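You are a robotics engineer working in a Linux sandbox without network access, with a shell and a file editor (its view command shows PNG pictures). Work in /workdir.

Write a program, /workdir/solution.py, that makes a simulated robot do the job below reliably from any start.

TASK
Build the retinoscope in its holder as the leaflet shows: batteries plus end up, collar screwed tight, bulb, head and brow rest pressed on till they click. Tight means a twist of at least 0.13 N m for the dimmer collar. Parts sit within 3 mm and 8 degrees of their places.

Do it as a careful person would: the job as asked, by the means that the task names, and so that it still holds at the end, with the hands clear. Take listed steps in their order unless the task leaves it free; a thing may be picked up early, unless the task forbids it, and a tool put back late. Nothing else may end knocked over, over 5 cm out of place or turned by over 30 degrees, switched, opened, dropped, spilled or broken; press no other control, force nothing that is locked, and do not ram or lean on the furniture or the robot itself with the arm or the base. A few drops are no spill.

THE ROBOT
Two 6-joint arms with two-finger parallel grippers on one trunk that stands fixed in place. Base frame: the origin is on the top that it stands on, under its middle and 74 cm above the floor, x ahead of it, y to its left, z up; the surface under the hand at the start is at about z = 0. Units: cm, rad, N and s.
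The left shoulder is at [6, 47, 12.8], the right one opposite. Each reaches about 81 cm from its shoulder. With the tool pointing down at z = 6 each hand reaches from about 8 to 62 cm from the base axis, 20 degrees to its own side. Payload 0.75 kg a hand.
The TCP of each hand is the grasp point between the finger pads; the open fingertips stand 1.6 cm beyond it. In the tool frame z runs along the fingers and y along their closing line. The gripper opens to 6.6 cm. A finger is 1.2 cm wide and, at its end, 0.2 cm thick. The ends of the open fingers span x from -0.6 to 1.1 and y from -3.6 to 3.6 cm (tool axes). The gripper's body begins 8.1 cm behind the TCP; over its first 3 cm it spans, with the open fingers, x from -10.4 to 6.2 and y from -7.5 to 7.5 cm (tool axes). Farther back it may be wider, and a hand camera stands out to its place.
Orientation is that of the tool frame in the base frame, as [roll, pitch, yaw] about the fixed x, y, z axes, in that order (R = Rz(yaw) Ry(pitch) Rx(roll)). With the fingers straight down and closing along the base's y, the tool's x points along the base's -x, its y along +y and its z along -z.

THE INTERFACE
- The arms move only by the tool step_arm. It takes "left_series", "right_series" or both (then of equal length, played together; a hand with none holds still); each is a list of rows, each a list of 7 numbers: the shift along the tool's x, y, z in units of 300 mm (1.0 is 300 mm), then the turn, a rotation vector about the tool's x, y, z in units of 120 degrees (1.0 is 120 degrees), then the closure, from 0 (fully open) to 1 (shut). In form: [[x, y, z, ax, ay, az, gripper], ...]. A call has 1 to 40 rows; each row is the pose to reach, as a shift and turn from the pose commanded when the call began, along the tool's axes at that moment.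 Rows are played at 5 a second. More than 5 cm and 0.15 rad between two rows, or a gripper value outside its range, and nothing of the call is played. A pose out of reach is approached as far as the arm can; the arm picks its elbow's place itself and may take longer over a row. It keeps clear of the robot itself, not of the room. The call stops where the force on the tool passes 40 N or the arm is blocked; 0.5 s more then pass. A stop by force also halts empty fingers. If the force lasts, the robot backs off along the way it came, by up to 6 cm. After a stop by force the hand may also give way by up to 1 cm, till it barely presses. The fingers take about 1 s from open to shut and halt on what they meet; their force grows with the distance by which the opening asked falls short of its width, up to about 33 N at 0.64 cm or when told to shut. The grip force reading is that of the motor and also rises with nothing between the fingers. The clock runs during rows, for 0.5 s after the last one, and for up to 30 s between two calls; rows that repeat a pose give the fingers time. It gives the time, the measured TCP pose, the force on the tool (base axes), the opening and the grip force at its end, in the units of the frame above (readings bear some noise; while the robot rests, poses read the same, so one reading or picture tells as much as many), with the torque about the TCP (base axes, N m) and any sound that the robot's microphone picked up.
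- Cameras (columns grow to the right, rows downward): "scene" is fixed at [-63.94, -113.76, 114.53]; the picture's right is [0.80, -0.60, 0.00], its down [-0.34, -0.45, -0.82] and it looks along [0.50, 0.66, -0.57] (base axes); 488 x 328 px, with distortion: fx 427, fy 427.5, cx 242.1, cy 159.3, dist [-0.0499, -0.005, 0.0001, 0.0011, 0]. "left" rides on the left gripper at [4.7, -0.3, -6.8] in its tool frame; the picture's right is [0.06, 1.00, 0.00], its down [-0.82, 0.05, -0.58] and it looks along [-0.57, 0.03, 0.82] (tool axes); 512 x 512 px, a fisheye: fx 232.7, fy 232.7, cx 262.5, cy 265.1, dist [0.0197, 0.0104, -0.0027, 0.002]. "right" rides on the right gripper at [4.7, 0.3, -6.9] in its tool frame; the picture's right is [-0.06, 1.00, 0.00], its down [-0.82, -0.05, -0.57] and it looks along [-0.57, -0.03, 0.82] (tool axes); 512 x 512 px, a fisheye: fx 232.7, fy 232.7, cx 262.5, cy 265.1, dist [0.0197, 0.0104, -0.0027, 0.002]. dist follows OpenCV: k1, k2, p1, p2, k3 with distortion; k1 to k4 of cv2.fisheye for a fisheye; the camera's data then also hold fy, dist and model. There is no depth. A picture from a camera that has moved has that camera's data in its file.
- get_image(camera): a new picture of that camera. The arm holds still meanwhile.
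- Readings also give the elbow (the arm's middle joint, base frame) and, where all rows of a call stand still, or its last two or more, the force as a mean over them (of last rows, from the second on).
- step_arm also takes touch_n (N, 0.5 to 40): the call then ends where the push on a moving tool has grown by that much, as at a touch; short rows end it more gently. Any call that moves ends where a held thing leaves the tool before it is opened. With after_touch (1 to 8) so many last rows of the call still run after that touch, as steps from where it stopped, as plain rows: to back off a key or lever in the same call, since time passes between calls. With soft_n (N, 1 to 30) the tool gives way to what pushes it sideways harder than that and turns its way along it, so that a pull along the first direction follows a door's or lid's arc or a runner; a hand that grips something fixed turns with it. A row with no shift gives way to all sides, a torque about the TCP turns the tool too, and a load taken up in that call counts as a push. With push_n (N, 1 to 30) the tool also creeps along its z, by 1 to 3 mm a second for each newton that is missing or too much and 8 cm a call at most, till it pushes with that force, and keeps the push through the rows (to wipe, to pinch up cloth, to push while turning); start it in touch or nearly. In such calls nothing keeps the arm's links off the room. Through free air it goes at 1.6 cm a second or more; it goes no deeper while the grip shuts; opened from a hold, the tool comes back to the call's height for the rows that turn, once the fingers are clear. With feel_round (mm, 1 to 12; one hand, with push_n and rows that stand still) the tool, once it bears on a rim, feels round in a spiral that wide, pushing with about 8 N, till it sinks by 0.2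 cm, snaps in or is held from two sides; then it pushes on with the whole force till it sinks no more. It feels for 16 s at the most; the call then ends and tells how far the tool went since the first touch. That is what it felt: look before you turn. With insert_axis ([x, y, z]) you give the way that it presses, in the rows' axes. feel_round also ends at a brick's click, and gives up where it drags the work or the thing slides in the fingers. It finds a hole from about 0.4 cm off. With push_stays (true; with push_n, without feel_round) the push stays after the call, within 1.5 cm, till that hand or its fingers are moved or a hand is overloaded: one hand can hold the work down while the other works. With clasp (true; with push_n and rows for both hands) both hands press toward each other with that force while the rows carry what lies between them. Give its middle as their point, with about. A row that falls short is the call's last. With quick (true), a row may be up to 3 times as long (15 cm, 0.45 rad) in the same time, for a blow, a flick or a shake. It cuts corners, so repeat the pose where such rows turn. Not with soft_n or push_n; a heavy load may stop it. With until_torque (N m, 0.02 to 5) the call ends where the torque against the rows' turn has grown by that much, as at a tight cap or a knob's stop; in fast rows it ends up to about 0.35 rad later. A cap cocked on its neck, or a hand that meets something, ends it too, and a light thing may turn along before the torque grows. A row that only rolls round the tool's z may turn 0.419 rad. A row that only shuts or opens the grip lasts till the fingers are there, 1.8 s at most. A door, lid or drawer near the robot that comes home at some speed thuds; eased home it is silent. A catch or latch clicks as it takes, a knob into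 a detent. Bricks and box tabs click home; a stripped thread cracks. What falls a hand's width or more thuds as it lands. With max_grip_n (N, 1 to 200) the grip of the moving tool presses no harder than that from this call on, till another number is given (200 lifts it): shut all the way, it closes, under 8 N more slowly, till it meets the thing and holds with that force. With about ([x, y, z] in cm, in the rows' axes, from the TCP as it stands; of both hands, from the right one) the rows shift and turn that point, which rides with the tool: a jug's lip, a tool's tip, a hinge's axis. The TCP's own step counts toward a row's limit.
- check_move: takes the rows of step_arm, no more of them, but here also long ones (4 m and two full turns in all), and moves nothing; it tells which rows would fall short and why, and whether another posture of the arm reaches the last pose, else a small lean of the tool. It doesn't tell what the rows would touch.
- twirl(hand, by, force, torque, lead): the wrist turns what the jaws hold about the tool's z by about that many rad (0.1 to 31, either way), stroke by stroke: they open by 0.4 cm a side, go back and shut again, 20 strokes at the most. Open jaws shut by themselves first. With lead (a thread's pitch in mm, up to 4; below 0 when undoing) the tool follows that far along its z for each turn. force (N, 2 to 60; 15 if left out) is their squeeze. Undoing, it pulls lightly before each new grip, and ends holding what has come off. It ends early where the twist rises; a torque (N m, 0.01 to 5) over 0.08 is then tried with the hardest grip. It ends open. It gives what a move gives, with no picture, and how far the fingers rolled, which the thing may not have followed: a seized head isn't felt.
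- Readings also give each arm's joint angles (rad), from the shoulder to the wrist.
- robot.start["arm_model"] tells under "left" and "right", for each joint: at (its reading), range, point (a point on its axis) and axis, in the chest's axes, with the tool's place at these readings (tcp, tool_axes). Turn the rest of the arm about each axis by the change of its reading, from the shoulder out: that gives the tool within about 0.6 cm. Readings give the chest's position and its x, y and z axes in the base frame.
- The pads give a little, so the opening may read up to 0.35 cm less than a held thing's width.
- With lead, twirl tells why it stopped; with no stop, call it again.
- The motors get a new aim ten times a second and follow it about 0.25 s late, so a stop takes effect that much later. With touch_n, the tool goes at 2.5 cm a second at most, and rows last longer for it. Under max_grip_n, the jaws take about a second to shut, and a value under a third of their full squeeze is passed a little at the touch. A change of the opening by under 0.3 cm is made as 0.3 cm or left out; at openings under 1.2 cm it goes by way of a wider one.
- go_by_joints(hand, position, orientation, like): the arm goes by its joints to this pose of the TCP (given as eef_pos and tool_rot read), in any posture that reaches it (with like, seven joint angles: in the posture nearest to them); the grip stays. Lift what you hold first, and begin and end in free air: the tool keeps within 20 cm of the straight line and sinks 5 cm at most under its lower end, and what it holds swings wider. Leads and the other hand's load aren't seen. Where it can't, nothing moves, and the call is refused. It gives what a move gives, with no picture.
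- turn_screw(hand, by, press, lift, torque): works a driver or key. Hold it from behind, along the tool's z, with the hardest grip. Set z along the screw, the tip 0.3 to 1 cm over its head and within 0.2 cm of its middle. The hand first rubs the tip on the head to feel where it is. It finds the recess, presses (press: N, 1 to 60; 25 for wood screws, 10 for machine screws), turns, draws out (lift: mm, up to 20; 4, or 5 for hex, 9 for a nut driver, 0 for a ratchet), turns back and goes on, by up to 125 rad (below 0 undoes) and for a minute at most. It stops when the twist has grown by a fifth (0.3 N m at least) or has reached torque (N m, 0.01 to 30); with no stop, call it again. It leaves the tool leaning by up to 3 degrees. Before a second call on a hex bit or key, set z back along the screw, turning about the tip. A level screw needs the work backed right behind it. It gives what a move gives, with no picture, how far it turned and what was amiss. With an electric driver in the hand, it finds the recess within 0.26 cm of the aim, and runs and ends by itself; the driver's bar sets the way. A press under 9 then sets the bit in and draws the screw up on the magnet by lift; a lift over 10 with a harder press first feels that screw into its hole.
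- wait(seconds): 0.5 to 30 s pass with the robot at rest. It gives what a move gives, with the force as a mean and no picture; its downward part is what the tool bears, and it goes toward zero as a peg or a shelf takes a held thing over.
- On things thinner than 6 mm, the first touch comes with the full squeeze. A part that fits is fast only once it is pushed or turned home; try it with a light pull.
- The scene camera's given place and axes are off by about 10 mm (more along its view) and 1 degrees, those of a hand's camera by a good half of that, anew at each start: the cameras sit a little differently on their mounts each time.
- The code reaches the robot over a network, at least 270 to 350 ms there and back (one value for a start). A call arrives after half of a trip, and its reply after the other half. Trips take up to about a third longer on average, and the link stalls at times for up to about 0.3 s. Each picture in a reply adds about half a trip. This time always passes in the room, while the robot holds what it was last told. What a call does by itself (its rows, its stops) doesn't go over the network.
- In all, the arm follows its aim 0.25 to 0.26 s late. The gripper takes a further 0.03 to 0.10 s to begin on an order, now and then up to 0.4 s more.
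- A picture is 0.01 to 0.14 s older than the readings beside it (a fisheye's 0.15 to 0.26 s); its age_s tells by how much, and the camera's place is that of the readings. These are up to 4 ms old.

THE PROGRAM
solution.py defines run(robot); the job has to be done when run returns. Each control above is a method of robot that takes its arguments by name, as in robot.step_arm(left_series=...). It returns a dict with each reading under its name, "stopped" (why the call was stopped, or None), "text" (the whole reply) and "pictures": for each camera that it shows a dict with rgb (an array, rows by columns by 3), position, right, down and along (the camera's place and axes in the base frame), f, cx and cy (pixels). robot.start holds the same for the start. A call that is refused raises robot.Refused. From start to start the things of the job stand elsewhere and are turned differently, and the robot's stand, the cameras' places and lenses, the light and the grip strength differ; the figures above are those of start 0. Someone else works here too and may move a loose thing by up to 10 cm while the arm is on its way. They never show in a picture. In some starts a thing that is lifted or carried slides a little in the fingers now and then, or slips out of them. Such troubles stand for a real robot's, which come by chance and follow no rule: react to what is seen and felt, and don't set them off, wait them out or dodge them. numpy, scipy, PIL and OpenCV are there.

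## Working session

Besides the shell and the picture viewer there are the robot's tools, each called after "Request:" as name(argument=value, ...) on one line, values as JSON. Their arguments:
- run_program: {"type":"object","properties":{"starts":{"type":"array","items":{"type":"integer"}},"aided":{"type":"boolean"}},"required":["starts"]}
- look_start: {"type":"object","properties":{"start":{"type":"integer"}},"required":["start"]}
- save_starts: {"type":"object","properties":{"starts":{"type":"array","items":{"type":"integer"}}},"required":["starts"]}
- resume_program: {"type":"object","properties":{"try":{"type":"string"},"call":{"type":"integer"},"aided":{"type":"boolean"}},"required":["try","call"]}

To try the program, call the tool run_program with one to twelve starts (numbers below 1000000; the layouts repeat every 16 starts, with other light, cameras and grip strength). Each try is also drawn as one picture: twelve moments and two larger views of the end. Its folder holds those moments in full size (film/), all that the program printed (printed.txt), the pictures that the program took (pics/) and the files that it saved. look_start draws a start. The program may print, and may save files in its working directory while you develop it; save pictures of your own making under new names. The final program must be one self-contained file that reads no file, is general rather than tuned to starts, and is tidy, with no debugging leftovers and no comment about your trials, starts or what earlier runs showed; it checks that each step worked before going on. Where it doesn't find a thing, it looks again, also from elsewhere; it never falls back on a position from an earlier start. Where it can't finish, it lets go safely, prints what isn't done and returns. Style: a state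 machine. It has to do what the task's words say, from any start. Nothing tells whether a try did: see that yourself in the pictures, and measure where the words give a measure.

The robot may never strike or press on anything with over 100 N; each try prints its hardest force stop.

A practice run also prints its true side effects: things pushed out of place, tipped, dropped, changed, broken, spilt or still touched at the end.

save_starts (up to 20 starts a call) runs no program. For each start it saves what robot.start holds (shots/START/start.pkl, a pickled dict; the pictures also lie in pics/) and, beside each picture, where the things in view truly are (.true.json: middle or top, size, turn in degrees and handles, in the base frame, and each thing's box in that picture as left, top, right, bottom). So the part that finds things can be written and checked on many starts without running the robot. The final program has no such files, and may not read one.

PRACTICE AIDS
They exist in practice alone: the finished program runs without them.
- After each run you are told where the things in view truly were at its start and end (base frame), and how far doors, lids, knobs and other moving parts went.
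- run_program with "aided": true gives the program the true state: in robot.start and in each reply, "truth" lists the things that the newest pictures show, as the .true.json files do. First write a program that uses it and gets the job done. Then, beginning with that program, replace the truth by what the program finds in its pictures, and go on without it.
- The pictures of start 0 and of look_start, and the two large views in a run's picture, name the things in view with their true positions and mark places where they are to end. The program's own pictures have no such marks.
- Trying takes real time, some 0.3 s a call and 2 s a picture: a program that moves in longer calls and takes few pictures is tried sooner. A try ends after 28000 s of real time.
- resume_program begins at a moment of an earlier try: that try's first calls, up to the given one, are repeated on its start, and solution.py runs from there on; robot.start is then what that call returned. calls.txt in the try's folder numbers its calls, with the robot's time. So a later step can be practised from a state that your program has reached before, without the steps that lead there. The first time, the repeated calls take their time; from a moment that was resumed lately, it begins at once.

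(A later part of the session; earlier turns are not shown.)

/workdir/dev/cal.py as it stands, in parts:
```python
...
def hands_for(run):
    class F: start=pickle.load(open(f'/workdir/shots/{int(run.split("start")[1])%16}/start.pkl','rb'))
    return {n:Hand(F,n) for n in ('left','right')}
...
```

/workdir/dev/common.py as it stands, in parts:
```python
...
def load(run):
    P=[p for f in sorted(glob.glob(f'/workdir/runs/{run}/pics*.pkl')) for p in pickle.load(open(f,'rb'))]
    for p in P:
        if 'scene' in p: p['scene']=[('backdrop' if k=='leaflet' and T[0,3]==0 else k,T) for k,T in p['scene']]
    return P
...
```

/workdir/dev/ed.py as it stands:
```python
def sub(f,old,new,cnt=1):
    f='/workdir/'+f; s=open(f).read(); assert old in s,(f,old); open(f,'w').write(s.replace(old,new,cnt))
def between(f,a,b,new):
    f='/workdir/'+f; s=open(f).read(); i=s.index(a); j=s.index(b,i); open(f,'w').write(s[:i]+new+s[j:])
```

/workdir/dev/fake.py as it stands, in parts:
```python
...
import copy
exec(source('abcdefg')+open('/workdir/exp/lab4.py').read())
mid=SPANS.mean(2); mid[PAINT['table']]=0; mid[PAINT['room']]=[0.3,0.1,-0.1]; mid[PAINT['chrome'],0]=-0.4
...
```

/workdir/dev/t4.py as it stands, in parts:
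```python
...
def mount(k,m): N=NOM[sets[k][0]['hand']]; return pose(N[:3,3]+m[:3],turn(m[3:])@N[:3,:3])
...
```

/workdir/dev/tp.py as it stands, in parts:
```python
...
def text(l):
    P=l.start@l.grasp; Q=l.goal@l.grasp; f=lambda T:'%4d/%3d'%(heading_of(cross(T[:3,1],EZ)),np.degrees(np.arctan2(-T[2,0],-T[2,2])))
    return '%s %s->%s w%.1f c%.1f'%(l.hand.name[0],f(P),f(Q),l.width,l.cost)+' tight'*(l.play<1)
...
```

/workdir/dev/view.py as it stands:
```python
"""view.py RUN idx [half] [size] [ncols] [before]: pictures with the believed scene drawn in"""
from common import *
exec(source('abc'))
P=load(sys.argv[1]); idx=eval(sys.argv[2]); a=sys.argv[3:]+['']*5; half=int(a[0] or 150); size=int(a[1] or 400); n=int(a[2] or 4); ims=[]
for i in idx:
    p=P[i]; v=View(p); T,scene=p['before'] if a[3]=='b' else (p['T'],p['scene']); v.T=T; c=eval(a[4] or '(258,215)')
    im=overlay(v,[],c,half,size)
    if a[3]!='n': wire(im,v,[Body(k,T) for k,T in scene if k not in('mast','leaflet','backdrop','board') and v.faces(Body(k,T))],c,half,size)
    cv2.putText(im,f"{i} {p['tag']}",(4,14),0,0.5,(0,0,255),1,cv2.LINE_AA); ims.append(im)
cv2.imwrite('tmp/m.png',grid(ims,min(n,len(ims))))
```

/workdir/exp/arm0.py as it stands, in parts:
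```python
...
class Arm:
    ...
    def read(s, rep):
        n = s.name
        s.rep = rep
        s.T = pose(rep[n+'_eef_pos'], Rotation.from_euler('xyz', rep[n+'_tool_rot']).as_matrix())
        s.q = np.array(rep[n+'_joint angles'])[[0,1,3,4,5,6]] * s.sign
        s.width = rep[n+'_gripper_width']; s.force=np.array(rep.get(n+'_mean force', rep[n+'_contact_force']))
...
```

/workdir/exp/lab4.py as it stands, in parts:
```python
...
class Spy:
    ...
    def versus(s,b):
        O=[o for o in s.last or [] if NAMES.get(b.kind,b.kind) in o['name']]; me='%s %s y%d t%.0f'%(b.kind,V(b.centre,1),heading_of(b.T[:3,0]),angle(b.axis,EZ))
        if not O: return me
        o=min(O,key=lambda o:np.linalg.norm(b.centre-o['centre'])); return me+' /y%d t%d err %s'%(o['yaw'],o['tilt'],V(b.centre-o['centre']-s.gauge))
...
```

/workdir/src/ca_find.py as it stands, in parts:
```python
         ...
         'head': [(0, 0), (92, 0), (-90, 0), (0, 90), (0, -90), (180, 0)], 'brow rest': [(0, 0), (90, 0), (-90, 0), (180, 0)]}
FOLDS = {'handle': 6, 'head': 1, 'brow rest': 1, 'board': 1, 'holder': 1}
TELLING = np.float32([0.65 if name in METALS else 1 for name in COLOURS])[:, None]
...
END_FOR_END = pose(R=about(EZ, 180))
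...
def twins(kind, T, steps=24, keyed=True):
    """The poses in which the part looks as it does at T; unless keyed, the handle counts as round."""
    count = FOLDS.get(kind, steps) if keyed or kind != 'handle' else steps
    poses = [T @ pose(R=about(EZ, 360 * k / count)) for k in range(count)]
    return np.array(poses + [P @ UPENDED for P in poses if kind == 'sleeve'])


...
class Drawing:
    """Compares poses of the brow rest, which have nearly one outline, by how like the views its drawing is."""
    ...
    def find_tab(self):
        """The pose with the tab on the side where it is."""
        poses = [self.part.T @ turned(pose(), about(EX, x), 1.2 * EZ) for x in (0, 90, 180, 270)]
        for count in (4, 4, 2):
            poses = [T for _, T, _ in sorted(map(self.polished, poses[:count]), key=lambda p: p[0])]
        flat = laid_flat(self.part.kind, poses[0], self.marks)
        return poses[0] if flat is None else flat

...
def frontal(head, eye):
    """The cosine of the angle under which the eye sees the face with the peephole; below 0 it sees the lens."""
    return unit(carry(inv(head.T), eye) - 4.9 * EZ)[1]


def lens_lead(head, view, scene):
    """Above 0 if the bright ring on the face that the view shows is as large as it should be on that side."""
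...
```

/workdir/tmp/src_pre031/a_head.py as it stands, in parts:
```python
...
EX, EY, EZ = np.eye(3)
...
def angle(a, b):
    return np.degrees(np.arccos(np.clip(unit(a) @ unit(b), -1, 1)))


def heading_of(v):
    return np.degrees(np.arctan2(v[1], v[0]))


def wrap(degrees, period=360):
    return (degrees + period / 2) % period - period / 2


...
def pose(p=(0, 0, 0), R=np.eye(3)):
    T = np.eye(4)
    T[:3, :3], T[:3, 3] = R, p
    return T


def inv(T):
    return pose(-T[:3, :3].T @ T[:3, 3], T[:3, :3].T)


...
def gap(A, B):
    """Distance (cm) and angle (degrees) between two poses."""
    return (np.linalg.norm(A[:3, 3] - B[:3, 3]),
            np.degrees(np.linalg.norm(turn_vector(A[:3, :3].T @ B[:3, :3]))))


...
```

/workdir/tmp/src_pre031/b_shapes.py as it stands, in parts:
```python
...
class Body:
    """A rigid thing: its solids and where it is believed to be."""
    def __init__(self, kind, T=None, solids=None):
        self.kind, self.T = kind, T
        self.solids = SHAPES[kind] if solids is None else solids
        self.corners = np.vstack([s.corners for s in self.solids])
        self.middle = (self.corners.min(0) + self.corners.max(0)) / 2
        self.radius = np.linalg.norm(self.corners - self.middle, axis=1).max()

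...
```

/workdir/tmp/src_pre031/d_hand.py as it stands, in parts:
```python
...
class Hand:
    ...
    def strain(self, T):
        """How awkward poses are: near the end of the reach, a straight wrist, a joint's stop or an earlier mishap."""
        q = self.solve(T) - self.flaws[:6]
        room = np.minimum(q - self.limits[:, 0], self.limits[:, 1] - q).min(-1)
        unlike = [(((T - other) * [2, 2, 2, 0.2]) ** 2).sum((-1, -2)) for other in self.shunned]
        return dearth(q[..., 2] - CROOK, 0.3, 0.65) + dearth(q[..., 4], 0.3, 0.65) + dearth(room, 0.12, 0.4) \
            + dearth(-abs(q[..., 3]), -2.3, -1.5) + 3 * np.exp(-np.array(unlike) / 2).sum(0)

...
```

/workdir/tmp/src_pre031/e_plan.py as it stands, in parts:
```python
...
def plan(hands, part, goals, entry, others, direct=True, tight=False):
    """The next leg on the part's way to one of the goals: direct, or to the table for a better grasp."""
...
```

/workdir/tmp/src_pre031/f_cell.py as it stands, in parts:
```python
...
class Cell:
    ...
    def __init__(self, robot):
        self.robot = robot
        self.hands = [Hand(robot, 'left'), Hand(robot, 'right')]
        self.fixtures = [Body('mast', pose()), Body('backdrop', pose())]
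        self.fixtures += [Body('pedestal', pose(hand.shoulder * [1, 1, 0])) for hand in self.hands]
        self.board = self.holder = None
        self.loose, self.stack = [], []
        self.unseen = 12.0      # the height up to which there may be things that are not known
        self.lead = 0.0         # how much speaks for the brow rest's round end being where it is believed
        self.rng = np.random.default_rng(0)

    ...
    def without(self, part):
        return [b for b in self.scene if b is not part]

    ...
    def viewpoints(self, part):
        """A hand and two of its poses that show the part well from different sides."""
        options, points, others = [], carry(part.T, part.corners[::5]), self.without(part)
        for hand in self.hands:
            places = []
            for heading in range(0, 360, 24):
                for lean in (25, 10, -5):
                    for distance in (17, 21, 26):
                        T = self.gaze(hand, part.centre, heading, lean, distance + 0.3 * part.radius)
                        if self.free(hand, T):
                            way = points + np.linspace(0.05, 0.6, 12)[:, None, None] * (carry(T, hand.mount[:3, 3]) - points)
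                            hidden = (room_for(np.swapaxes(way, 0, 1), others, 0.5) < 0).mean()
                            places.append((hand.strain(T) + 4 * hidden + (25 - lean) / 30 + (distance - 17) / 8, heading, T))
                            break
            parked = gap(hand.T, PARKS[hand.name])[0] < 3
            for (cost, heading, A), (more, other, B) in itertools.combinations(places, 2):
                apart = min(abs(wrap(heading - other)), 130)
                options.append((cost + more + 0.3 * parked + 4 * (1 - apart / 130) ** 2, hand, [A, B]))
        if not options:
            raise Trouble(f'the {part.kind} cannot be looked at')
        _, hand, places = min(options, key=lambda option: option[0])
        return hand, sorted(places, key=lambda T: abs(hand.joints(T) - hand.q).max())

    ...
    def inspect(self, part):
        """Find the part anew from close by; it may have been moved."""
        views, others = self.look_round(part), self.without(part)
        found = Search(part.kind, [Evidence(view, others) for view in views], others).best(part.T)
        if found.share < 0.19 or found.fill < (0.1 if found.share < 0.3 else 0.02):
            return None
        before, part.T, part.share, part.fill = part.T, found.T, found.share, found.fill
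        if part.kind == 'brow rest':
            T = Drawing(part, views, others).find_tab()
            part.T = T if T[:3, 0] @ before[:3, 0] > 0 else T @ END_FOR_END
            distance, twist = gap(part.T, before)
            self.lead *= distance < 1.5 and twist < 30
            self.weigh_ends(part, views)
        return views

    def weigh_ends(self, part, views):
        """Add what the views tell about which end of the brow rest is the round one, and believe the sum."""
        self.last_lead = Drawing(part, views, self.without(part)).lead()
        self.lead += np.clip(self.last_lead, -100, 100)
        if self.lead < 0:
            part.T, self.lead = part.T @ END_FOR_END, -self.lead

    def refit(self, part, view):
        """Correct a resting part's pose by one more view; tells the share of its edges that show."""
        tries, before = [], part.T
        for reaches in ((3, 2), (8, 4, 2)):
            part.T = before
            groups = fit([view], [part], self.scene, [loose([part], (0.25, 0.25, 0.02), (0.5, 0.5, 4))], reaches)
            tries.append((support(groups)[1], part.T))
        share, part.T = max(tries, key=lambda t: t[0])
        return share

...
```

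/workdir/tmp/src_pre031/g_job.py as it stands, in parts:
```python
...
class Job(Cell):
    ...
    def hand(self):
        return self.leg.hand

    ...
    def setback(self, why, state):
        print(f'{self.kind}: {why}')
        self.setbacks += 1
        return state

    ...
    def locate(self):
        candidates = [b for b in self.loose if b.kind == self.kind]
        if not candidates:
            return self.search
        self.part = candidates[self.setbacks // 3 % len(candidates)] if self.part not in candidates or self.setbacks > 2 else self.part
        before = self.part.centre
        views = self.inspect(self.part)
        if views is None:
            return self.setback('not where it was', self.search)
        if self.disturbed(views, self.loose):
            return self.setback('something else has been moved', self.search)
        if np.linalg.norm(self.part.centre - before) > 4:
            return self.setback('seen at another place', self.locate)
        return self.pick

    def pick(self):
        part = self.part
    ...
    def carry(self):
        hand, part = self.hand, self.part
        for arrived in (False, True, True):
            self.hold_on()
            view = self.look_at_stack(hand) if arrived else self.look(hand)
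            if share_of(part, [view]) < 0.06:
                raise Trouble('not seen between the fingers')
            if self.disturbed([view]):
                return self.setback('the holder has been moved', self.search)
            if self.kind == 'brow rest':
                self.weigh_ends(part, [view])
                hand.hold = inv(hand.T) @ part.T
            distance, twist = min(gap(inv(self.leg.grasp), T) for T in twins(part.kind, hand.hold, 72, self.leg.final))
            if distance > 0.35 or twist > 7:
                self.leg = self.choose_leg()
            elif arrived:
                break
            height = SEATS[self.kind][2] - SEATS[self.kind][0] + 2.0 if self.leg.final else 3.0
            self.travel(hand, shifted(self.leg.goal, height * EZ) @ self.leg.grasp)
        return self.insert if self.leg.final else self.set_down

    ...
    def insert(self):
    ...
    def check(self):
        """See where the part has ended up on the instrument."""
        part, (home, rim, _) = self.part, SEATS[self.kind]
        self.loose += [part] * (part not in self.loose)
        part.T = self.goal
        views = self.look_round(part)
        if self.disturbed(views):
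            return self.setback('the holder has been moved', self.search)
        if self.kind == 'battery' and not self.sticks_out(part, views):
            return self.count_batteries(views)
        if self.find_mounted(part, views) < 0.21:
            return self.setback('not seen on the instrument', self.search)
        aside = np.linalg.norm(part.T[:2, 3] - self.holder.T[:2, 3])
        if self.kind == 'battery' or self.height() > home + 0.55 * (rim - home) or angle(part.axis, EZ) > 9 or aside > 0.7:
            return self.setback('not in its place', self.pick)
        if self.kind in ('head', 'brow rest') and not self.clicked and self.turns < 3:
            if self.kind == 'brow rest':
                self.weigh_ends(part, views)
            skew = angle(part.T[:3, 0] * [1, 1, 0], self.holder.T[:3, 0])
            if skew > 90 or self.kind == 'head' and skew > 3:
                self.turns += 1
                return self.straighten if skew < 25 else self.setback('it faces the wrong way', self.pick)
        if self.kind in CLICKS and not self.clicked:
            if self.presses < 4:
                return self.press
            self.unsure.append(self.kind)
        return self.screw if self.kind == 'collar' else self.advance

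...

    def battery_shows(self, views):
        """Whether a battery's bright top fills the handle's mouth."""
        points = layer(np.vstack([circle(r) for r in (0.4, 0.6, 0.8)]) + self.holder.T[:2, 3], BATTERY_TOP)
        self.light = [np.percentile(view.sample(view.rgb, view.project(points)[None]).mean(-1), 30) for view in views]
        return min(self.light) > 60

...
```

```bash
cd /workdir; export OMP_NUM_THREADS=1 OPENBLAS_NUM_THREADS=1; python - <<'EOF'
import sys; sys.path.insert(0,'dev')
from ed import *
sub('src/b_shapes.py','''        self.kind, self.T = kind, T
''','''        self.kind, self.T = kind, T
        self.lead = 0.0     # how much speaks for its facing as believed and not the other way
''')
sub('src/f_cell.py','''        self.lead = 0.0         # how much speaks for the brow rest's round end being where it is believed
''','')
between('src/f_cell.py',"        before, part.T, part.share, part.fill = part.T","    def refit(",'''        before, part.T, part.share, part.fill = part.T, found.T, found.share, found.fill
        if part.kind in TWO_FACED:
            T = Drawing(part, views, others).find_tab() if part.kind == 'brow rest' else part.T
            part.T = T if T[:3, 0] @ before[:3, 0] > 0 else T @ END_FOR_END
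            distance, twist = gap(part.T, before)
            part.lead *= distance < 1.5 and twist < 30
            self.weigh_facing(part, views, 0.5)
        return views

    def weigh_facing(self, part, views, weight):
        """Add what the views tell about the side of the head's lens or the brow rest's round end, and believe the sum."""
        others = self.without(part)
        lead = Drawing(part, views, others).lead() if part.kind == 'brow rest' else sum(lens_lead(part, v, others) for v in views)
        self.last_lead = lead
        lead = part.lead + weight * lead
        part.T, part.lead = part.T @ END_FOR_END if lead < 0 else part.T, min(abs(lead), 0.4)

''')
sub('src/f_cell.py','''                            places.append((hand.strain(T) + 4 * hidden + (25 - lean) / 30 + (distance - 17) / 8, heading, T))
''','''                            sideways = max(0.62 - abs(frontal(part, carry(T, hand.mount[:3, 3]))), 0) * (part.kind == 'head')
                            places.append((hand.strain(T) + 4 * hidden + (25 - lean) / 30 + (distance - 17) / 8, heading, sideways, T))
''')
sub('src/f_cell.py','''            for (cost, heading, A), (more, other, B) in itertools.combinations(places, 2):
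                apart = min(abs(wrap(heading - other)), 130)
                options.append((cost + more + 0.3 * parked + 4 * (1 - apart / 130) ** 2, hand, [A, B]))
''','''            for pair in itertools.combinations(places, 2):
                costs, headings, sideways, poses = zip(*pair)
                apart = min(abs(wrap(headings[0] - headings[1])), 130)
                options.append((sum(costs) + 0.3 * parked + 4 * (1 - apart / 130) ** 2 + 15 * min(sideways), hand, poses))
''')
sub('src/ca_find.py',"FOLDS = {","TWO_FACED = ('head', 'brow rest')\nFOLDS = {")
sub('src/g_job.py','''            if self.kind == 'brow rest':
                self.weigh_ends(part, [view])
                hand.hold = inv(hand.T) @ part.T
''','')
sub('src/g_job.py','''            if self.kind == 'brow rest':
                self.weigh_ends(part, views)
''','''            self.weigh_facing(part, views, 1)
''')
sub('src/g_job.py','''            return self.setback('seen at another place', self.locate)
''','''            return self.setback('seen at another place', self.locate)
        if self.kind == 'head' and self.part.lead < 0.15 and not self.setbacks:
            return self.setback('its lens does not show', self.locate)
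''')
s=open('src/g_job.py').read().replace("in ('head', 'brow rest')","in TWO_FACED"); open('src/g_job.py','w').write(s)
between('exp/lab4.py','    def weigh_ends','    def battery_shows','''    def weigh_facing(s,part,W,w):
        T=part.T; super().weigh_facing(part,W,w); print('  facing %+.2f sum %.2f%s'%(s.last_lead,part.lead,' FLIPPED'*(T is not part.T)),s.robot.versus(part))
''')
EOF
grep -n "'head', 'brow rest'\|self.lead" src/*.py; cat src/e_plan.py
```

```text
src/b_shapes.py:97:        self.lead = 0.0     # how much speaks for its facing as believed and not the other way
src/ca_find.py:10:TWO_FACED = ('head', 'brow rest')
src/g_job.py:5:ORDER = ('handle', 'battery', 'battery', 'collar', 'bulb', 'sleeve', 'head', 'brow rest')


# ---------------------------------------------------------------- planning

# Where pads may bear on a part: from and to along its axis, and its width across y and x (one for a round place).
GRIPS = {'handle': [(5.0, 10.8, (3.2,))], 'battery': [(2.0, 4.8, (2.6,))], 'sleeve': [(0.0, 3.0, (2.8,))],
         'collar': [(1.5, 3.0, (1.7,)), (0.0, 1.2, (3.84,))], 'bulb': [(1.0, 2.4, (1.16,))],
         'head': [(3.0, 6.8, (2.45, 3.0))], 'brow rest': [(0.7, 1.7, (1.4, 4.4))]}
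LENGTHS = {'battery': 5.0, 'sleeve': 3.0, 'brow rest': 1.8}     # of the parts that may be taken end to end when they lie
# How a part may be put down to be taken anew, as turns about its x and y, and the risk that it then falls or rolls.
STANCES = {'handle': [(0, 0, 0), (0, 90, 4)], 'battery': [(0, 0, 0), (90, 0, 1.5)], 'sleeve': [(0, 0, 0), (90, 0, 1.5)],
           'collar': [(0, 0, 0), (120, 0, 2)], 'bulb': [(90, 0, 0)], 'brow rest': [(90, 0, 0), (-90, 0, 0), (0, 0, 4)],
           'head': [(92, 0, 0), (-90, 0, 0), (0, 90, 0), (0, -90, 0), (0, 0, 3)]}
STAGES = [(28, -3), (29, -14), (30, 8), (27, -25), (8, -4), (29, 18), (16, -32), (10, 18)]
HOVER, REGRASP, STUCK = 6.0, 2.5, 60.0

FINGER_SKIN = np.vstack([FINGERS[1][0].skin(0.55), FINGERS[1][1].skin(1.3)])
BULK_SKIN = np.vstack([s.skin(spacing) for s, spacing in zip(PALM + [LENS_BLOCK], (1.7, 2.4, 1.7, 1.3))])
TIP_SKIN = FINGER_SKIN[FINGER_SKIN[:, 2] > -0.5]
BULK_CORNERS = np.vstack([s.corners for s in PALM + [LENS_BLOCK]])
HAND_CORNERS = np.vstack([BULK_CORNERS, block((0,), (-5, 5), (-4, 1))])


def finger_points(widths, points=FINGER_SKIN):
    right = points + np.asarray(widths, float)[:, None, None] * EY / 2
    return np.concatenate([right, right * [1, -1, 1]], 1)


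def raised(poses, height):
    poses = poses.copy()
    poses[..., 2, 3] += height
    return poses


def room_for(points, bodies, within=3.0):
    """For each set of points, how far it stays from the table and the bodies."""
    flat = points.reshape(-1, 3)
    return np.min([flat[:, 2]] + [b.distance(flat, within) for b in bodies], axis=0).reshape(points.shape[:-1]).min(-1)


def above_table(tools, widths):
    tips = spread(tools, finger_points(widths, FINGER_TIP[:4]))
    return (tips[..., 2].min(-1) > 0.05) & (spread(tools, BULK_CORNERS)[..., 2].min(-1) > 0.6)


def arm_points(hand, q):
    """Points along the middle of the upper arm and the forearm."""
    _, (shoulder, _, elbow, wrist, _, _), _ = hand.chain(q)
    s = np.linspace(0, 1, 9)[:, None]
    return np.vstack([shoulder + s * (elbow - shoulder), elbow + s * (wrist - elbow)])


def own_room(tools, arms):
    """How far the hand stays from the middle of its forearm; the thicker upper arm counts as nearer."""
    def least(points, line):
        return np.linalg.norm(spread(tools, points)[..., None, :] - line[..., None, :, :], axis=-1).min((-1, -2))
    return np.minimum(least(PALM[2].corners, arms[..., 9:, :]), least(HAND_CORNERS, arms[..., :9, :]) - 2.4)


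def resting(kind, R, x, y, floor=0.0):
    """The part turned by R, with its middle over x, y, standing on floor."""
    body = Body(kind)
    middle = R @ body.middle
    return pose([x - middle[0], y - middle[1], floor - (body.corners @ R[2]).min()], R)


def grasps(kind, T):
    """Tool poses in the part's frame that pinch it from above as it is at T, with their widths and costs."""
    upright = abs(T[2, 2]) > 0.9 and kind != 'brow rest'
    level = heading_of(T[2]) if abs(T[2, 2]) < 0.998 else 0.0
    poses, spans, costs = [np.zeros((0, 4, 4))], [], []
    for low, high, widths in GRIPS[kind]:
        heights = np.r_[np.linspace(high - 0.2, max(low + 0.3, high - 2.1), 4), [low + 0.8] * (high - low > 5)]
        depths = (0.3, 0.75, 1.1) if upright else (0.3, 0.7, 1.0, 1.15, 1.28, 1.4)
        height, depth = (a.reshape(-1, 1) for a in np.meshgrid(heights, depths))
        line = np.arange(low, high, 0.05)[:, None] * EZ
        for k, heading in enumerate(level + np.arange(0, 360, 15) if len(widths) == 1 else (0, 90, 180, 270)):
            for lean in range(-180, 180, 10 if upright else 5):
                R = tool_axes(heading, lean)
                if abs(T[2, :3] @ R[:, 1]) < (0.15 if len(widths) == 1 else 0.4) and T[2, :3] @ R[:, 2] < -0.62:
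                    places = height * EZ - 0.33 * R[:, 0] - depth * R[:, 2]
                    x, _, z = np.moveaxis((line - places[:, None]) @ R, -1, 0)
                    contact = 0.05 * ((z < 1.55) & (z > -1.0) & (abs(x - 0.33) < 0.48 + 0.25 * (1.6 - z))).sum(1)
                    poses.append(np.array([pose(p, R) for p in places]))
                    spans += [widths[k % len(widths)]] * len(places)
                    costs += list(1.5 * dearth(contact, 0.5, 1.9) + 0.2 * depth[:, 0])
    if kind in LENGTHS and abs(T[2, 2]) < 0.35:
        for side, lean, depth in itertools.product((1, -1), range(-50, 51, 10), (0.3, 0.7, 1.0, 1.15)):
            down = about(EZ, level + lean) @ -EX
            R = np.c_[cross(side * EZ, down), side * EZ, down]
            poses.append([pose(LENGTHS[kind] / 2 * EZ - 0.33 * R[:, 0] - depth * down, R)])
            spans, costs = spans + [LENGTHS[kind]], costs + [2 + 0.2 * depth]
    keep = np.isfinite(costs)
    return np.concatenate(poses)[keep], np.array(spans)[keep], np.array(costs)[keep]


class Leg:
    """One carry of a part by one hand: the grasps and goals that there are, and the best of them."""

    def __init__(self, hand, part, start, choices, goals, entry, others, tight):
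        self.hand, self.part, self.start, self.goals, self.others = hand, part, start, goals, others
        self.final, self.held = entry > 0, hand.load is part and start is part.T
        self.play, self.least = (0.6, -0.08) if tight else (1.3, 0.05)
        poses, widths, costs = choices
        if not self.held:
            picks = start @ poses
            costs = costs + hand.strain(picks) + hand.strain(raised(picks, 4)) / 2 + 1.5 * (1 + picks[:, 2, 2])
            keep = np.isfinite(costs + hand.strain(picks @ pose([0, 0, -HOVER]))) & above_table(picks, widths)
            poses, widths, costs = poses[keep], widths[keep], costs[keep]
        self.poses, self.widths = poses, widths
        places = goals @ poses[:, None]
        self.costs = costs[:, None] + hand.strain(places) + hand.strain(raised(places, entry + 2.5)) / 2
        self.costs += 4 * (1 + places[..., 2, 2]) + 1.5 * self.final * dearth(-places[..., 2, 0], -1.1, 0.3)
        self.costs[(abs(places[..., 2, 1]) > 0.2) | (places[..., 2, 2] > -0.3)] = np.inf
        self.cost = self.costs.min(initial=np.inf)

    def ends(self, grasps, goals):
        return np.concatenate([self.start @ self.poses[grasps], self.goals[goals] @ self.poses[grasps]])

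    def tip_cost(self, grasps, goals):
        """What it costs that the fingertips come close to the part's own steps or to other things."""
        widths, tools = self.widths[grasps], self.ends(grasps, goals)
        own = spread(self.poses[grasps], finger_points(widths + 0.5, TIP_SKIN))
        own = Body(self.part.kind, pose()).distance(own.reshape(-1, 3), 0.3).reshape(len(grasps), -1).min(1)
        points = np.concatenate([finger_points(widths + play, TIP_SKIN) for play in (0, self.play)], 1)
        room = room_for(spread(tools, np.tile(points, (2, 1, 1))), self.others, 0.3).reshape(2, -1)
        return dearth(own, 0.1, 0.24) + dearth(room[0], self.least, 0.3), dearth(room[1], self.least, 0.3)

    def hand_cost(self, grasps, goals):
        """What it costs that the rest of the hand and the arm come close to things, at the two ends and near them."""
        costs = []
        for tool, backs in zip(self.ends(grasps, goals), ((1.5, 3.5, HOVER), ())):
            fingers, arm = finger_points(self.widths[grasps] + self.play)[0], arm_points(self.hand, self.hand.solve(tool))
            way = np.array([raised(tool, 1.5), raised(tool, 4)] + [tool @ pose([0, 0, -back]) for back in backs])
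            costs.append(dearth(room_for(carry(tool, fingers[fingers[:, 2] < -0.5]), self.others, 0.6), self.least + 0.1, 0.6)
                         + dearth(room_for(carry(tool, BULK_SKIN), self.others, 1.6), 0.6, 1.6)
                         + dearth(room_for(spread(way, np.vstack([fingers, BULK_SKIN])), self.others, 0.6).min(), self.least, 0.6)
                         + dearth(min(own_room(tool, arm), room_for(arm[3:], self.others, 7)), 4, 6))
        return costs

    def choose(self, bound):
        """Try the cheapest grasps against the things around, till the best one is known or costs more than bound."""
        picked, placed = np.zeros(len(self.costs), int), np.zeros(self.costs.shape, int)
        for _ in range(120):
            if not self.cost < bound:
                break
            goals = self.costs.argmin(1)
            best = self.costs[np.arange(len(goals)), goals]
            order = np.argsort(best)[:(best < bound).sum()]
            level = placed[order, goals[order]]
            if level[0] == 2:
                self.grasp, self.width, self.goal = self.poses[order[0]], self.widths[order[0]], self.goals[goals[order[0]]]
                return self.cost
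            batch, test = (order[:1], self.hand_cost) if level[0] else (order[level == 0][:250], self.tip_cost)
            at_start, at_goal = test(batch, goals[batch])
            at_start = np.where(self.held, 0, at_start)
            self.costs[batch] += np.where(picked[batch] <= level[0], at_start, 0)[:, None]
            self.costs[batch, goals[batch]] += at_goal
            picked[batch], placed[batch, goals[batch]] = np.maximum(picked[batch], level[0] + 1), level[0] + 1
            if level[0] and not np.isfinite(at_start):
                self.costs[(abs(self.poses - self.poses[batch]).max((1, 2)) < 0.5)
                           & (abs(self.poses - self.poses[batch])[:, :3, :3].max((1, 2)) < 0.01)] = np.inf
            elif not level[0]:
                self.costs[batch[np.isinf(at_goal)]] = np.inf
                self.costs[batch] += np.where(placed[batch] == 0, at_goal[:, None], 0)
                placed[batch] = np.maximum(placed[batch], 1)
            self.cost = self.costs.min()
        return np.inf


def cheapest(legs, bound=STUCK):
    best = None
    for leg in sorted(legs, key=lambda leg: leg.cost):
        if leg.choose(bound) < bound:
            best, bound = leg, leg.cost
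    return best


def stagings(part, others, hands):
    """Sets of poses in which the part could be put down on the bare table, with the risk of that."""
    def effort(spot):
        return sum(np.linalg.norm(hand.shoulder[:2] - spot) for hand in hands) / len(hands)

    stances = [(about(EX, rx) @ about(EY, ry), risk) for rx, ry, risk in STANCES[part.kind]]
    for R, risk in stances + [(part.T[:3, :3], 15)]:
        extent = np.linalg.norm(((part.corners - part.middle) @ R.T)[:, :2], axis=1).max()
        spots = [spot for spot in STAGES if min(b.distance(np.array([[*spot, 0.5]]), 9)[0] for b in others) > extent + 2]
        yaws = [0] if R[2, 2] > 0.999 and FOLDS.get(part.kind) != 1 else range(0, 360, 30)
        for (x, y), yaw in itertools.product(spots[:2] + sorted(spots[2:], key=effort)[:1], yaws):
            yield twins(part.kind, resting(part.kind, about(EZ, yaw) @ R, x, y), keyed=False), risk


def plan(hands, part, goals, entry, others, direct=True, tight=False):
    """The next leg on the part's way to one of the goals: direct, or to the table for a better grasp."""
    takers = [h for h in hands if h.load is part]
    if takers:
        choices = inv(takers[0].hold)[None], np.array([takers[0].width + 0.15]), np.zeros(1)
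    else:
        takers, choices = hands, grasps(part.kind, part.T)
    best = cheapest([Leg(h, part, part.T, choices, goals, entry, others, tight) for h in takers if direct])
    bound = best.cost if best else np.inf
    if bound < REGRASP + 1.5:
        return best
    options, known = [], {}
    for stage, risk in stagings(part, others, takers):
        firsts = [Leg(h, part, part.T, choices, stage, 0, others, tight) for h in takers]
        if np.isfinite(min(leg.cost for leg in firsts)):
            attitude = tuple(stage[0][2, :3].round(2))
            if attitude not in known:
                known[attitude] = grasps(part.kind, stage[0])
            seconds = [Leg(h, part, stage[0], known[attitude], goals, entry, others, False) for h in hands]
            stuck = STUCK + angle(stage[0][:3, 2], EZ)
            least = risk + min(leg.cost for leg in firsts) / 2 + min(stuck, *(leg.cost for leg in seconds))
            options.append((least, len(options), risk, firsts, seconds, stuck))
    tried = 0
    for least, _, risk, firsts, seconds, stuck in sorted(options):
        if least + REGRASP > bound or bound < STUCK and tried > 5 or tried > 20:
            break
        first = cheapest(firsts)
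        if first:
            second, tried = cheapest(seconds), tried + 1
            total = REGRASP + risk + first.cost / 2 + (second.cost if second else stuck)
            if total < bound:
                best, bound, first.then = first, total, second
    return best or (None if tight else plan(hands, part, goals, entry, others, direct, True))
```

```bash
cd /workdir; grep -v "^ *$" runs/030_start38/printed.txt | cut -c1-190 | head -70
```

```text
== search handle t0 call 0
  marks afresh True True [0.51 0.50]
  marks [14.0 -14.8 1.4] y-89 [20.9 11.2 1.7] y-102 gauge [-0.51  0.02 -0.02]
  parts sleeve [13.9 -8.8 2.3] t0 0.53 | battery [11.1 -14.3 3.3] t0 0.47 | battery [14.0 -20.9 3.4] t2 0.51 | collar [20.0 -14.7 2.3] t0 0.37 | handle [30.0 -7.0 1.6] t90 0.35 | bulb [5.1 -
== locate handle t50 call 24
  #10 r arm 0.09/0.3 marks [0.54 0.26] w6.59
  #11 r arm 0.09/0.2 marks [0.62 0.55] w6.59
  found 0.43 0.22 handle [29.9 -6.6 1.6] y97 t90 /y84 t90 err [0.31 0.21 0.01]
== pick handle t86 call 28
!! SETBACK handle: no way to take it
== recover handle t86 call 28
== search handle t105 call 31
  marks afresh False True [0.49 0.49]
  marks [14.0 -14.8 1.4] y-89 [21.0 11.2 1.7] y-102 gauge [-0.41  0.03 -0.02]
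  parts sleeve [14.0 -8.8 2.3] t0 0.54 | battery [11.1 -14.3 3.3] t0 0.50 | battery [14.1 -20.8 3.3] t0 0.39 | head [20.1 -20.7 4.2] t0 0.52 | collar [20.0 -14.7 2.3] t0 0.52 | bulb [5.1 -12
== locate handle t148 call 49
  #20 r arm 0.11/0.2 marks [0.53 0.00] w6.59
  #21 r arm 0.05/0.2 marks [0.72 0.55] w6.59
  found 0.28 0.13 handle [28.9 -6.9 1.2] y168 t85 /y84 t90 err [-0.76 -0.11 -0.33]
== pick handle t174 call 53
  leg r 3/45->-58/-39 w3.2 c1.6 stage t0 [10 18]
  #22 r arm 0.12/0.1 marks [0.47 0.63] w4.49
     refit 0.16/0.2 0.25 handle [29.1 -6.9 1.3] y168 t85 /y84 t90 err [-0.61 -0.15 -0.32]
     approach [-0.01 0.09 -0.05] 0.3
     glide [0.03 0.03 0.08] 0.3 F[-2 -5 4]
== carry handle t212 call 70
  #23 r arm 0.10/0.1 marks [0.68 0.00] w3.18
     mv 0.13/0.7 sup 14 0.14 handle [29.0 -7.0 5.2] y170 t85 /y101 t90 err [-0.82 -0.02 -0.28]
  #24 r arm 0.13/0.1 marks [0.27 0.39] w3.18
     mv 0.12/0.2 sup 16 0.15 handle [10.1 18.0 8.4] y120 t1 /y119 t174 err [-0.40 0.16 0.87]
     height 3.04 rise 0.00
== set_down handle t220 call 73
     approach [0.05 0.28 0.54] 0.9
     glide [0.02 0.28 1.17] 1.4 F[1 -0 13]
== locate handle t240 call 83
  #25 l arm 0.30/0.2 marks [0.61 0.43] w6.59
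  #26 l arm 0.13/0.2 marks [0.00 0.40] w6.59
  not found handle [10.0 18.0 5.4] y119 t0
!! SETBACK handle: not where it was
== search handle t264 call 89
  marks afresh False True [0.47 0.50]
  marks [14.0 -14.8 1.4] y-89 [21.0 11.2 1.7] y-102 gauge [-0.44  0.03 -0.02]
  parts sleeve [13.9 -8.7 2.3] t0 0.54 | battery [14.1 -20.8 3.3] t0 0.49 | battery [11.1 -14.3 3.3] t0 0.50 | head [20.1 -20.7 4.2] t0 0.42 | collar [20.0 -14.7 2.3] t0 0.38 | handle [10.8 
== locate handle t310 call 107
  #35 l arm 0.17/0.3 marks [0.59 0.43] w6.59
  #36 l arm 0.09/0.1 marks [0.00 0.41] w6.59
  not found handle [10.8 17.3 5.4] y-179 t180
!! SETBACK handle: not where it was
== search handle t355 call 113
  marks afresh False True [0.46 0.44]
  marks [14.0 -14.7 1.4] y-89 [21.0 11.3 1.7] y-102 gauge [-0.43  0.11 -0.02]
  parts sleeve [13.9 -8.7 2.3] t0 0.52 | battery [11.1 -14.2 3.3] t0 0.49 | battery [14.0 -20.7 3.3] t0 0.46 | head [20.1 -20.6 4.2] t0 0.44 | collar [20.0 -14.7 2.3] t0 0.39 | bulb [5.1 -12
== locate handle t399 call 128
  #44 l arm 0.09/0.2 marks [0.61 0.43] w6.59
  #45 l arm 0.07/0.1 marks [0.00 0.41] w6.59
  not found handle [10.8 17.5 5.4] y59 t180
!! SETBACK handle: not where it was
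== search handle t444 call 134
  marks afresh False True [0.47 0.54]
  marks [14.0 -14.7 1.4] y-89 [20.9 11.3 1.7] y-102 gauge [-0.45  0.08 -0.02]
  parts sleeve [13.9 -8.7 2.3] t0 0.46 | battery [14.0 -20.7 3.3] t0 0.44 | battery [11.1 -14.2 3.3] t0 0.47 | head [20.1 -20.6 4.2] t0 0.55 | collar [20.0 -14.6 2.3] t0 0.37 | bulb [5.1 -12
== locate handle t498 call 151
  #54 r arm 0.14/0.2 marks [0.68 0.00] w6.57
  #55 r arm 0.08/0.3 marks [0.54 0.47] w6.57
  not found handle [43.1 -33.9 6.1] y40 t161
!! SETBACK handle: not where it was
== search handle t542 call 156
  marks afresh False True [0.48 0.47]
  marks [14.0 -14.7 1.4] y-89 [21.0 11.3 1.7] y-102 gauge [-0.43  0.08 -0.02]
  parts sleeve [13.9 -8.7 2.3] t0 0.47 | battery [11.1 -14.2 3.3] t0 0.51 | battery [14.0 -20.7 3.3] t0 0.45 | head [20.1 -20.6 4.2] t0 0.51 | collar [20.0 -14.6 2.3] t0 0.49 | handle [10.8 
```

```bash
cd /workdir; cat dev/tp.py; cat src/d_hand.py
```

```text
from cal import *
exec(source('ef'))
HOME={'handle':(1.2,2.2),'battery':(9.8,2.2),'collar':(11.3,0.7),'bulb':(13.0,1.0),'sleeve':(12.4,3.8),'head':(14.0,2.3),'brow rest':(20.2,0.6)}
def text(l):
    P=l.start@l.grasp; Q=l.goal@l.grasp; f=lambda T:'%4d/%3d'%(heading_of(cross(T[:3,1],EZ)),np.degrees(np.arctan2(-T[2,0],-T[2,2])))
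    return '%s %s->%s w%.1f c%.1f'%(l.hand.name[0],f(P),f(Q),l.width,l.cost)+' tight'*(l.play<1)
def layout(n): return [Body(k,T) for k,T in pickle.load(open('tmp/lay%d.pkl'%n,'rb'))]
if __name__=='__main__':
 kinds=[a for a in sys.argv[1:] if not a.isdigit()]
 for n in [int(a)%16 for a in sys.argv[1:] if a.isdigit()]:
    H=list(hands_for(f'start{n}').values()); B=layout(n); holder=B[1]; fixed=[Body('mast',pose()),Body('backdrop',pose())]+[Body('pedestal',pose(h.shoulder*[1,1,0])) for h in H]
    for kind in ('handle','battery','battery','collar','bulb','sleeve','head','brow rest'):
        part=[b for b in B if b.kind==kind and not hasattr(b,'done')][0]; z,entry=HOME[kind]; t=time.time(); goal=holder.T@pose([0,0,z])
        if not kinds or kind in kinds:
          l=plan(H,part,twins(kind,goal),entry,fixed+[b for b in B if b is not part])
          if kinds or l is None or not l.final or l.cost>5: print(' '.join(('%d %s t%d %.0fs '%(n,kind,angle(part.axis,EZ),time.time()-t)+('NONE' if l is None else text(l)+('' if l.final else '  THEN t%d '%angle(l.goal[:3,2],EZ)+(text(l.then) if l.then else 'stuck')))).split()),flush=True)
        part.T=goal if kind!='battery' else shifted(goal,[0,0,-4]); part.done=1


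# ---------------------------------------------------------------- arms

UPPER, FORE, HAND, OPEN = np.array([6.0, 0, 30]), 30.0, 19.97, 6.6
CROOK = np.arctan2(UPPER[0], UPPER[2])
GIVE = np.array([13, 6.3, 5.3, 27, 11, 0]) * 1e-3       # rad that a joint trails for each N m
DRAG = np.array([[0.07, 0.9, 0.85, 0.06, 0.17, 0],      # N m of friction, turning forward and back
                 [0.07, 1.8, 1.1, 0.06, 0.17, 0]])
FLAWS = np.r_[[0.03] * 6, 0.3, 0.25, 0.15, [0.005] * 3, [0.1] * 3, [0.004] * 3, 0.002, 0.005, 0.015, 0.015]


def dearth(value, least, ample):
    """A cost that is 0 where value is ample, 1 where it is the least allowed, and endless below that."""
    return np.where(value < least, np.inf, np.maximum((ample - value) / (ample - least), 0) ** 2)


def nudged(T, motion):
    return pose(T[:3, 3] + motion[:3], turn(motion[3:]) @ T[:3, :3])


class Hand:
    """One arm: its kinematics, the learnt errors of its readings, and what it holds."""

    def __init__(self, robot, name):
        self.robot, self.name = robot, name
        model = robot.start['arm_model'][name]
        joints = [0, 1, 3, 4, 5, 6]
        self.shoulder = np.array(model['point'][1]) + robot.start['chest position']
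        self.signs = np.ones(6) if name == 'right' else np.array([-1, 1, 1, -1, 1, -1.0])
        self.limits = np.array(model['range'])[joints]
        self.flaws, self.doubt = np.zeros(len(FLAWS)), np.diag(FLAWS ** 2)
        self.closure, self.load, self.hold, self.clicks = 0.0, None, None, 0
        self.shunned = []       # poses at which something went wrong
        self.note(robot.start)
        self.nominal = inv(self.reading) @ View(robot.start['pictures'][name]).read
        self.mount, self.hues = self.nominal, 0

    def note(self, reply):
        """Take in the readings of a reply."""
        def value(key):
            return np.array(reply[f'{self.name}_{key}'], float)
        self.reading = pose(value('eef_pos'), Rotation.from_euler('xyz', value('tool_rot')).as_matrix())
        self.q = value('joint angles')[[0, 1, 3, 4, 5, 6]] * self.signs
        self.width, self.torque = float(value('gripper_width')), value('ft_torque')
        self.force = value('mean force' if f'{self.name}_mean force' in reply else 'contact_force')
        self.update()

    def update(self):
        self.T = self.true(self.reading, self.q)
        if self.load:
            self.load.T = self.T @ self.hold

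    def chain(self, q):
        """The joints' axes, a point on each, and the tool's pose."""
        A = turn(EZ * q[0])
        B, C = A @ turn(EY * q[1]), A @ turn(EY * (q[1] + q[2]))
        D = C @ turn(EZ * q[3])
        E = D @ turn(EY * q[4])
        elbow = self.shoulder + B @ UPPER
        wrist = elbow + FORE * C[:, 2]
        return (np.array([EZ, A[:, 1], A[:, 1], C[:, 2], D[:, 1], E[:, 2]]),
                np.array([self.shoulder, self.shoulder, elbow, wrist, wrist, wrist]),
                pose(wrist + HAND * E[:, 2], E @ turn(EZ * q[5])))

    def jacobian(self, q):
        axes, points, T = self.chain(q)
        return np.c_[cross(axes, T[:3, 3] - points), axes].T

    def solve(self, T):
        """The joint angles for poses as read, with the wrist bent forward; out of reach the elbow is straight."""
        w = T[..., :3, 3] - HAND * T[..., :3, 2] - self.shoulder
        upper, span = np.linalg.norm(UPPER), np.linalg.norm(w, axis=-1)
        bend = np.arccos(np.clip((span ** 2 - upper ** 2 - FORE ** 2) / (2 * upper * FORE), -1, 1))
        rise = np.arccos(w[..., 2] / span) - np.arctan2(FORE * np.sin(bend), upper + FORE * np.cos(bend))
        waist = np.arctan2(w[..., 1], w[..., 0])
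        x, y, z = np.moveaxis(T[..., :3, :3], -2, 0)
        c, s = np.cos(waist)[..., None], np.sin(waist)[..., None]
        x, y = c * x + s * y, c * y - s * x
        c, s = np.cos(rise + bend)[..., None], np.sin(rise + bend)[..., None]
        x, z = c * x - s * z, c * z + s * x
        return np.stack([waist, rise - CROOK, bend + CROOK, np.arctan2(y[..., 2], x[..., 2]),
                         np.arccos(np.clip(z[..., 2], -1, 1)), np.arctan2(z[..., 1], -z[..., 0])], -1)

    def strain(self, T):
        """How awkward poses are: near the end of the reach, a straight wrist, a joint's stop or an earlier mishap."""
        q = self.solve(T) - self.flaws[:6]
        room = np.minimum(q - self.limits[:, 0], self.limits[:, 1] - q).min(-1)
        unlike = [(((T - other) * [2, 2, 2, 0.2]) ** 2).sum((-1, -2)) for other in self.shunned]
        return dearth(q[..., 2] - CROOK, 0.3, 0.65) + dearth(q[..., 4], 0.3, 0.65) + dearth(room, 0.12, 0.4) \
            + dearth(-abs(q[..., 3]), -2.3, -1.5) + 3 * np.exp(-np.array(unlike) / 2).sum(0)

    def flaw_basis(self, q):
        """How each kind of error in the arm shifts and turns the tool."""
        axes, points, T = self.chain(q)
        p, R, none = T[:3, 3], T[:3, :3], np.zeros((3, 3))
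        J = np.c_[cross(axes, p - points), axes].T
        centres = np.array([(points[1] + points[2]) / 2, (points[2] + points[3]) / 2, points[3] + R @ [-1, 0, 6]])
        sag = [0.08 * cross(-EZ, axes[j]) @ (centres[min(j, 3) - 1:] - points[j]).sum(0) for j in (1, 2, 3, 4)]
        return np.block([[J[:3], R, none, np.eye(3), cross(np.eye(3), p - self.shoulder).T, J[:3, 1:5] * sag],
                         [J[3:], none, R, none, np.eye(3), J[3:, 1:5] * sag]])

    def true(self, reading, q):
        return nudged(reading, self.flaw_basis(q) @ self.flaws)

    def joints(self, T):
        """The joint angles that truly bring the tool to T."""
        q = self.solve(T)
        for _ in range(3):
            q = self.solve(nudged(T, -self.flaw_basis(q) @ self.flaws))
        return q

    def lag(self):
        """How far each joint's aim is ahead of it, from the motors' torques."""
        axes, points, _ = self.chain(self.q)
        torques = np.r_[cross(axes[:3], points[3] - points[:3]) @ self.force / 100, axes[3:] @ self.torque]
        return -GIVE * torques

    def rows(self, path, ahead=True):
        """Rows that lead the joints along a path, each aim ahead of its joint by what friction takes."""
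        start = self.solve(self.reading)
        lag, trail, rows = self.lag(), start.copy(), []
        aim = nudged(self.reading, self.jacobian(start) @ lag)
        for q in path:
            if ahead:
                lag = np.where(q > trail + 0.0015, np.maximum(lag, GIVE * DRAG[0]), lag)
                lag = np.where(q < trail - 0.0015, np.minimum(lag, -GIVE * DRAG[1]), lag)
                trail = np.clip(trail, q - 0.0015, q + 0.0015)
            D = inv(aim) @ nudged(self.chain(q)[2], self.jacobian(q) @ lag)
            rows.append(np.r_[D[:3, 3] / 30, turn_vector(D[:3, :3]) / np.radians(120), self.closure].tolist())
        return rows

    def call(self, rows, **options):
        reply = self.robot.step_arm(**{self.name + '_series': rows}, **options)
        self.note(reply)
        heard = str(reply.get('heard'))
        self.clicks += heard.count('snap') + heard.count('click') - heard.count('pop')
        return reply

    def follow(self, path, rest=2, ahead=True, **options):
        """Go along a path of joint angles, and rest for some rows."""
        path = list(path) + [path[-1]] * rest
        while True:
            reply, path = self.call(self.rows(path[:40], ahead), **options), path[40:]
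            if reply['stopped'] or not path:
                return reply

    def line(self, T, step=2.0):
        """The joint angles along a straight move."""
        length, twist = gap(self.T, T)
        count = int(max(length / step, twist / (2.5 * step))) + 1
        return [self.joints(blend(self.T, T, (k + 1) / count)) for k in range(count)]

    def sweep(self, q0, q1, step=2.8):
        """The joint angles along a move by the joints, easing in and out."""
        poses = [self.chain(q0 + (q1 - q0) * s)[2] for s in np.linspace(0, 1, 9)]
        rate = max(max(d / step, a / (2.2 * step)) for d, a in map(gap, poses, poses[1:])) * 8
        count = int(max(rate, abs(q1 - q0).max() / 0.15)) + 1
        shares = np.cumsum([0.5] + [1] * (count - 1) + [0.5]) / count
        return [q0 + (q1 - q0) * s for s in shares]

    def move(self, T, step=2.0, **options):
        return self.follow(self.line(T, step), **options)

    def glide(self, T, step=0.25, **options):
        """Go on the way the hand was going, so that friction stays as it is and the move comes out exact."""
        return self.move(T, step, ahead=False, **options)

    def approach(self, T, back, point, within=0.07):
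        """Come to T against the direction back, till that point of the tool is on the line of approach."""
        for start in (1.9, 1.5, 1.5, 1.5):
            self.move(shifted(T, (start + 0.7) * back), 0.9, rest=0)
            for share in (start, 0.9, 0.4, 0):
                self.glide(shifted(T, share * back), 0.3, rest=1)
            if np.linalg.norm(cross(carry(self.T, point) - carry(T, point), back)) < within:
                break
            within += 0.015

    def bear(self, T, point, force, rows=3):
        """Aim for T, and so much farther as makes that point of the tool push down harder by force."""
        J, q = self.jacobian(self.q), self.solve(self.reading)
        torques = J.T @ np.r_[-EZ, cross(self.T[:3, :3] @ point, -EZ)] * force / 100
        change = GIVE * torques + self.joints(T) - self.joints(self.T)
        return self.follow([q + change * (k + 1) / rows for k in range(rows)], ahead=False)

    def relax(self, share=1.0):
        """Bring the aim that share of the way back to where the tool is, so that it presses less or not at all."""
        q, lag = self.solve(self.reading), self.lag()
        self.follow([q - lag * share * k / 4 for k in range(1, 5)], ahead=False)

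    def wiggle(self, T, point, degrees):
        """Bearing down lightly, slide that point of the tool to where T has it, twisting to and fro about it."""
        T = shifted(T, (carry(self.T, point) - carry(T, point)) * EZ)
        path = [turned(blend(self.T, T, min(k / 4, 1)), about(EZ, degrees * np.sin(k * np.pi / 4)), carry(T, point))
                for k in range(1, 13)]
        self.follow([self.joints(P) for P in path], rest=1, ahead=False, push_n=2, insert_axis=(-self.T[2, :3]).tolist())

    def roll(self, by, step, **options):
        shares = np.minimum(np.arange(1, abs(by) / step + 3) * step / abs(by), 1)
        return self.call([[0] * 5 + [by * share / np.radians(120), self.closure] for share in shares], **options)

    def grip(self, width, force=200, rest=1):
        if width < OPEN or self.width < OPEN - 0.2:
            self.closure = float(np.clip(1 - width / OPEN, 0, 1))
            self.call([[0] * 6 + [self.closure]] * (1 + rest), max_grip_n=force)

    def picture(self):
        return self.robot.get_image(camera=self.name)['pictures'][self.name]

    def view(self, picture):
        view = View(picture, self.hues)
        self.reading, self.hues = view.read @ inv(self.nominal), view.hues
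        self.update()
        view.T, view.blockers = self.T @ self.mount, fingers_at(self.T, self.width)
        view.hand, view.tool, view.width, view.basis = self, self.T, self.width, self.flaw_basis(self.q)
        return view
```

```bash
cd /workdir; export OMP_NUM_THREADS=1 OPENBLAS_NUM_THREADS=1; cat > dev/tpr.py <<'EOF'
"""tpr.py RUN idx [direct]: replay the planner on the scene logged with a picture"""
from tp import *
HOME={'handle':(1.2,2.2),'battery':(9.8,2.2),'collar':(11.4,0.6),'bulb':(13.1,1.0),'sleeve':(12.5,3.8),'head':(14.2,2.1),'brow rest':(20.4,0.6)}
def setup(run,i):
    P=load(run); p=P[i]; H=list(hands_for('start3').values())
    for h in H: h.flaws=[q['flaws'] for q in P[:i+1] if q['hand']==h.name][-1]
    B=[Body(*b) for b in p['scene']]; part=B.pop(p['target']); holder=[b for b in B if b.kind=='holder'][0]
    z,entry=HOME[part.kind]; return H,part,twins(part.kind,holder.T@pose([0,0,z])),entry,B
if __name__=='__main__':
    H,part,goals,entry,B=setup(sys.argv[1],int(sys.argv[2])); t=time.time()
    print([(b.kind,b.T[:3,3].round(1),round(heading_of(b.T[:3,0]))) for b in B]); print(part.T.round(2))
    l=plan(H,part,goals,entry,B,len(sys.argv)>3); print('%.0fs'%(time.time()-t),l and text(l)+('' if l.final else '  THEN t%d '%angle(l.goal[:3,2],EZ)+(text(l.then) if l.then else 'stuck')))
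EOF
python dev/tpr.py 030_start38 11; python dev/view.py 030_start38 "10,11,20,21" 200 400 4 b
```

```text
[('mast', array([0., 0., 0.]), 0), ('leaflet', array([42.,  9.,  0.]), -12), ('pedestal', array([ 6., 47.,  0.]), 0), ('pedestal', array([  6., -47.,   0.]), 0), ('board', array([ 14. , -14.8,  -0. ]), -89), ('holder', array([20.9, 11.2, -0. ]), -103), ('sleeve', array([13.9, -8.8,  0.8]), 19), ('battery', array([ 11.1, -14.3,   0.8]), -119), ('battery', array([ 13.9, -21. ,   0.9]), -7), ('collar', array([ 20. , -14.7,   0.8]), -2), ('bulb', array([  6.2, -13.2,   1.4]), -133), ('head', array([ 20.7, -20.7,   0.8]), 90), ('brow rest', array([  8. , -20.5,   0.8]), -90)]
[[-0.   -0.11  0.99 24.53]
 [ 0.02  0.99  0.11 -7.18]
 [-1.    0.02 -0.    1.59]
 [ 0.    0.    0.    1.  ]]
8s None
```

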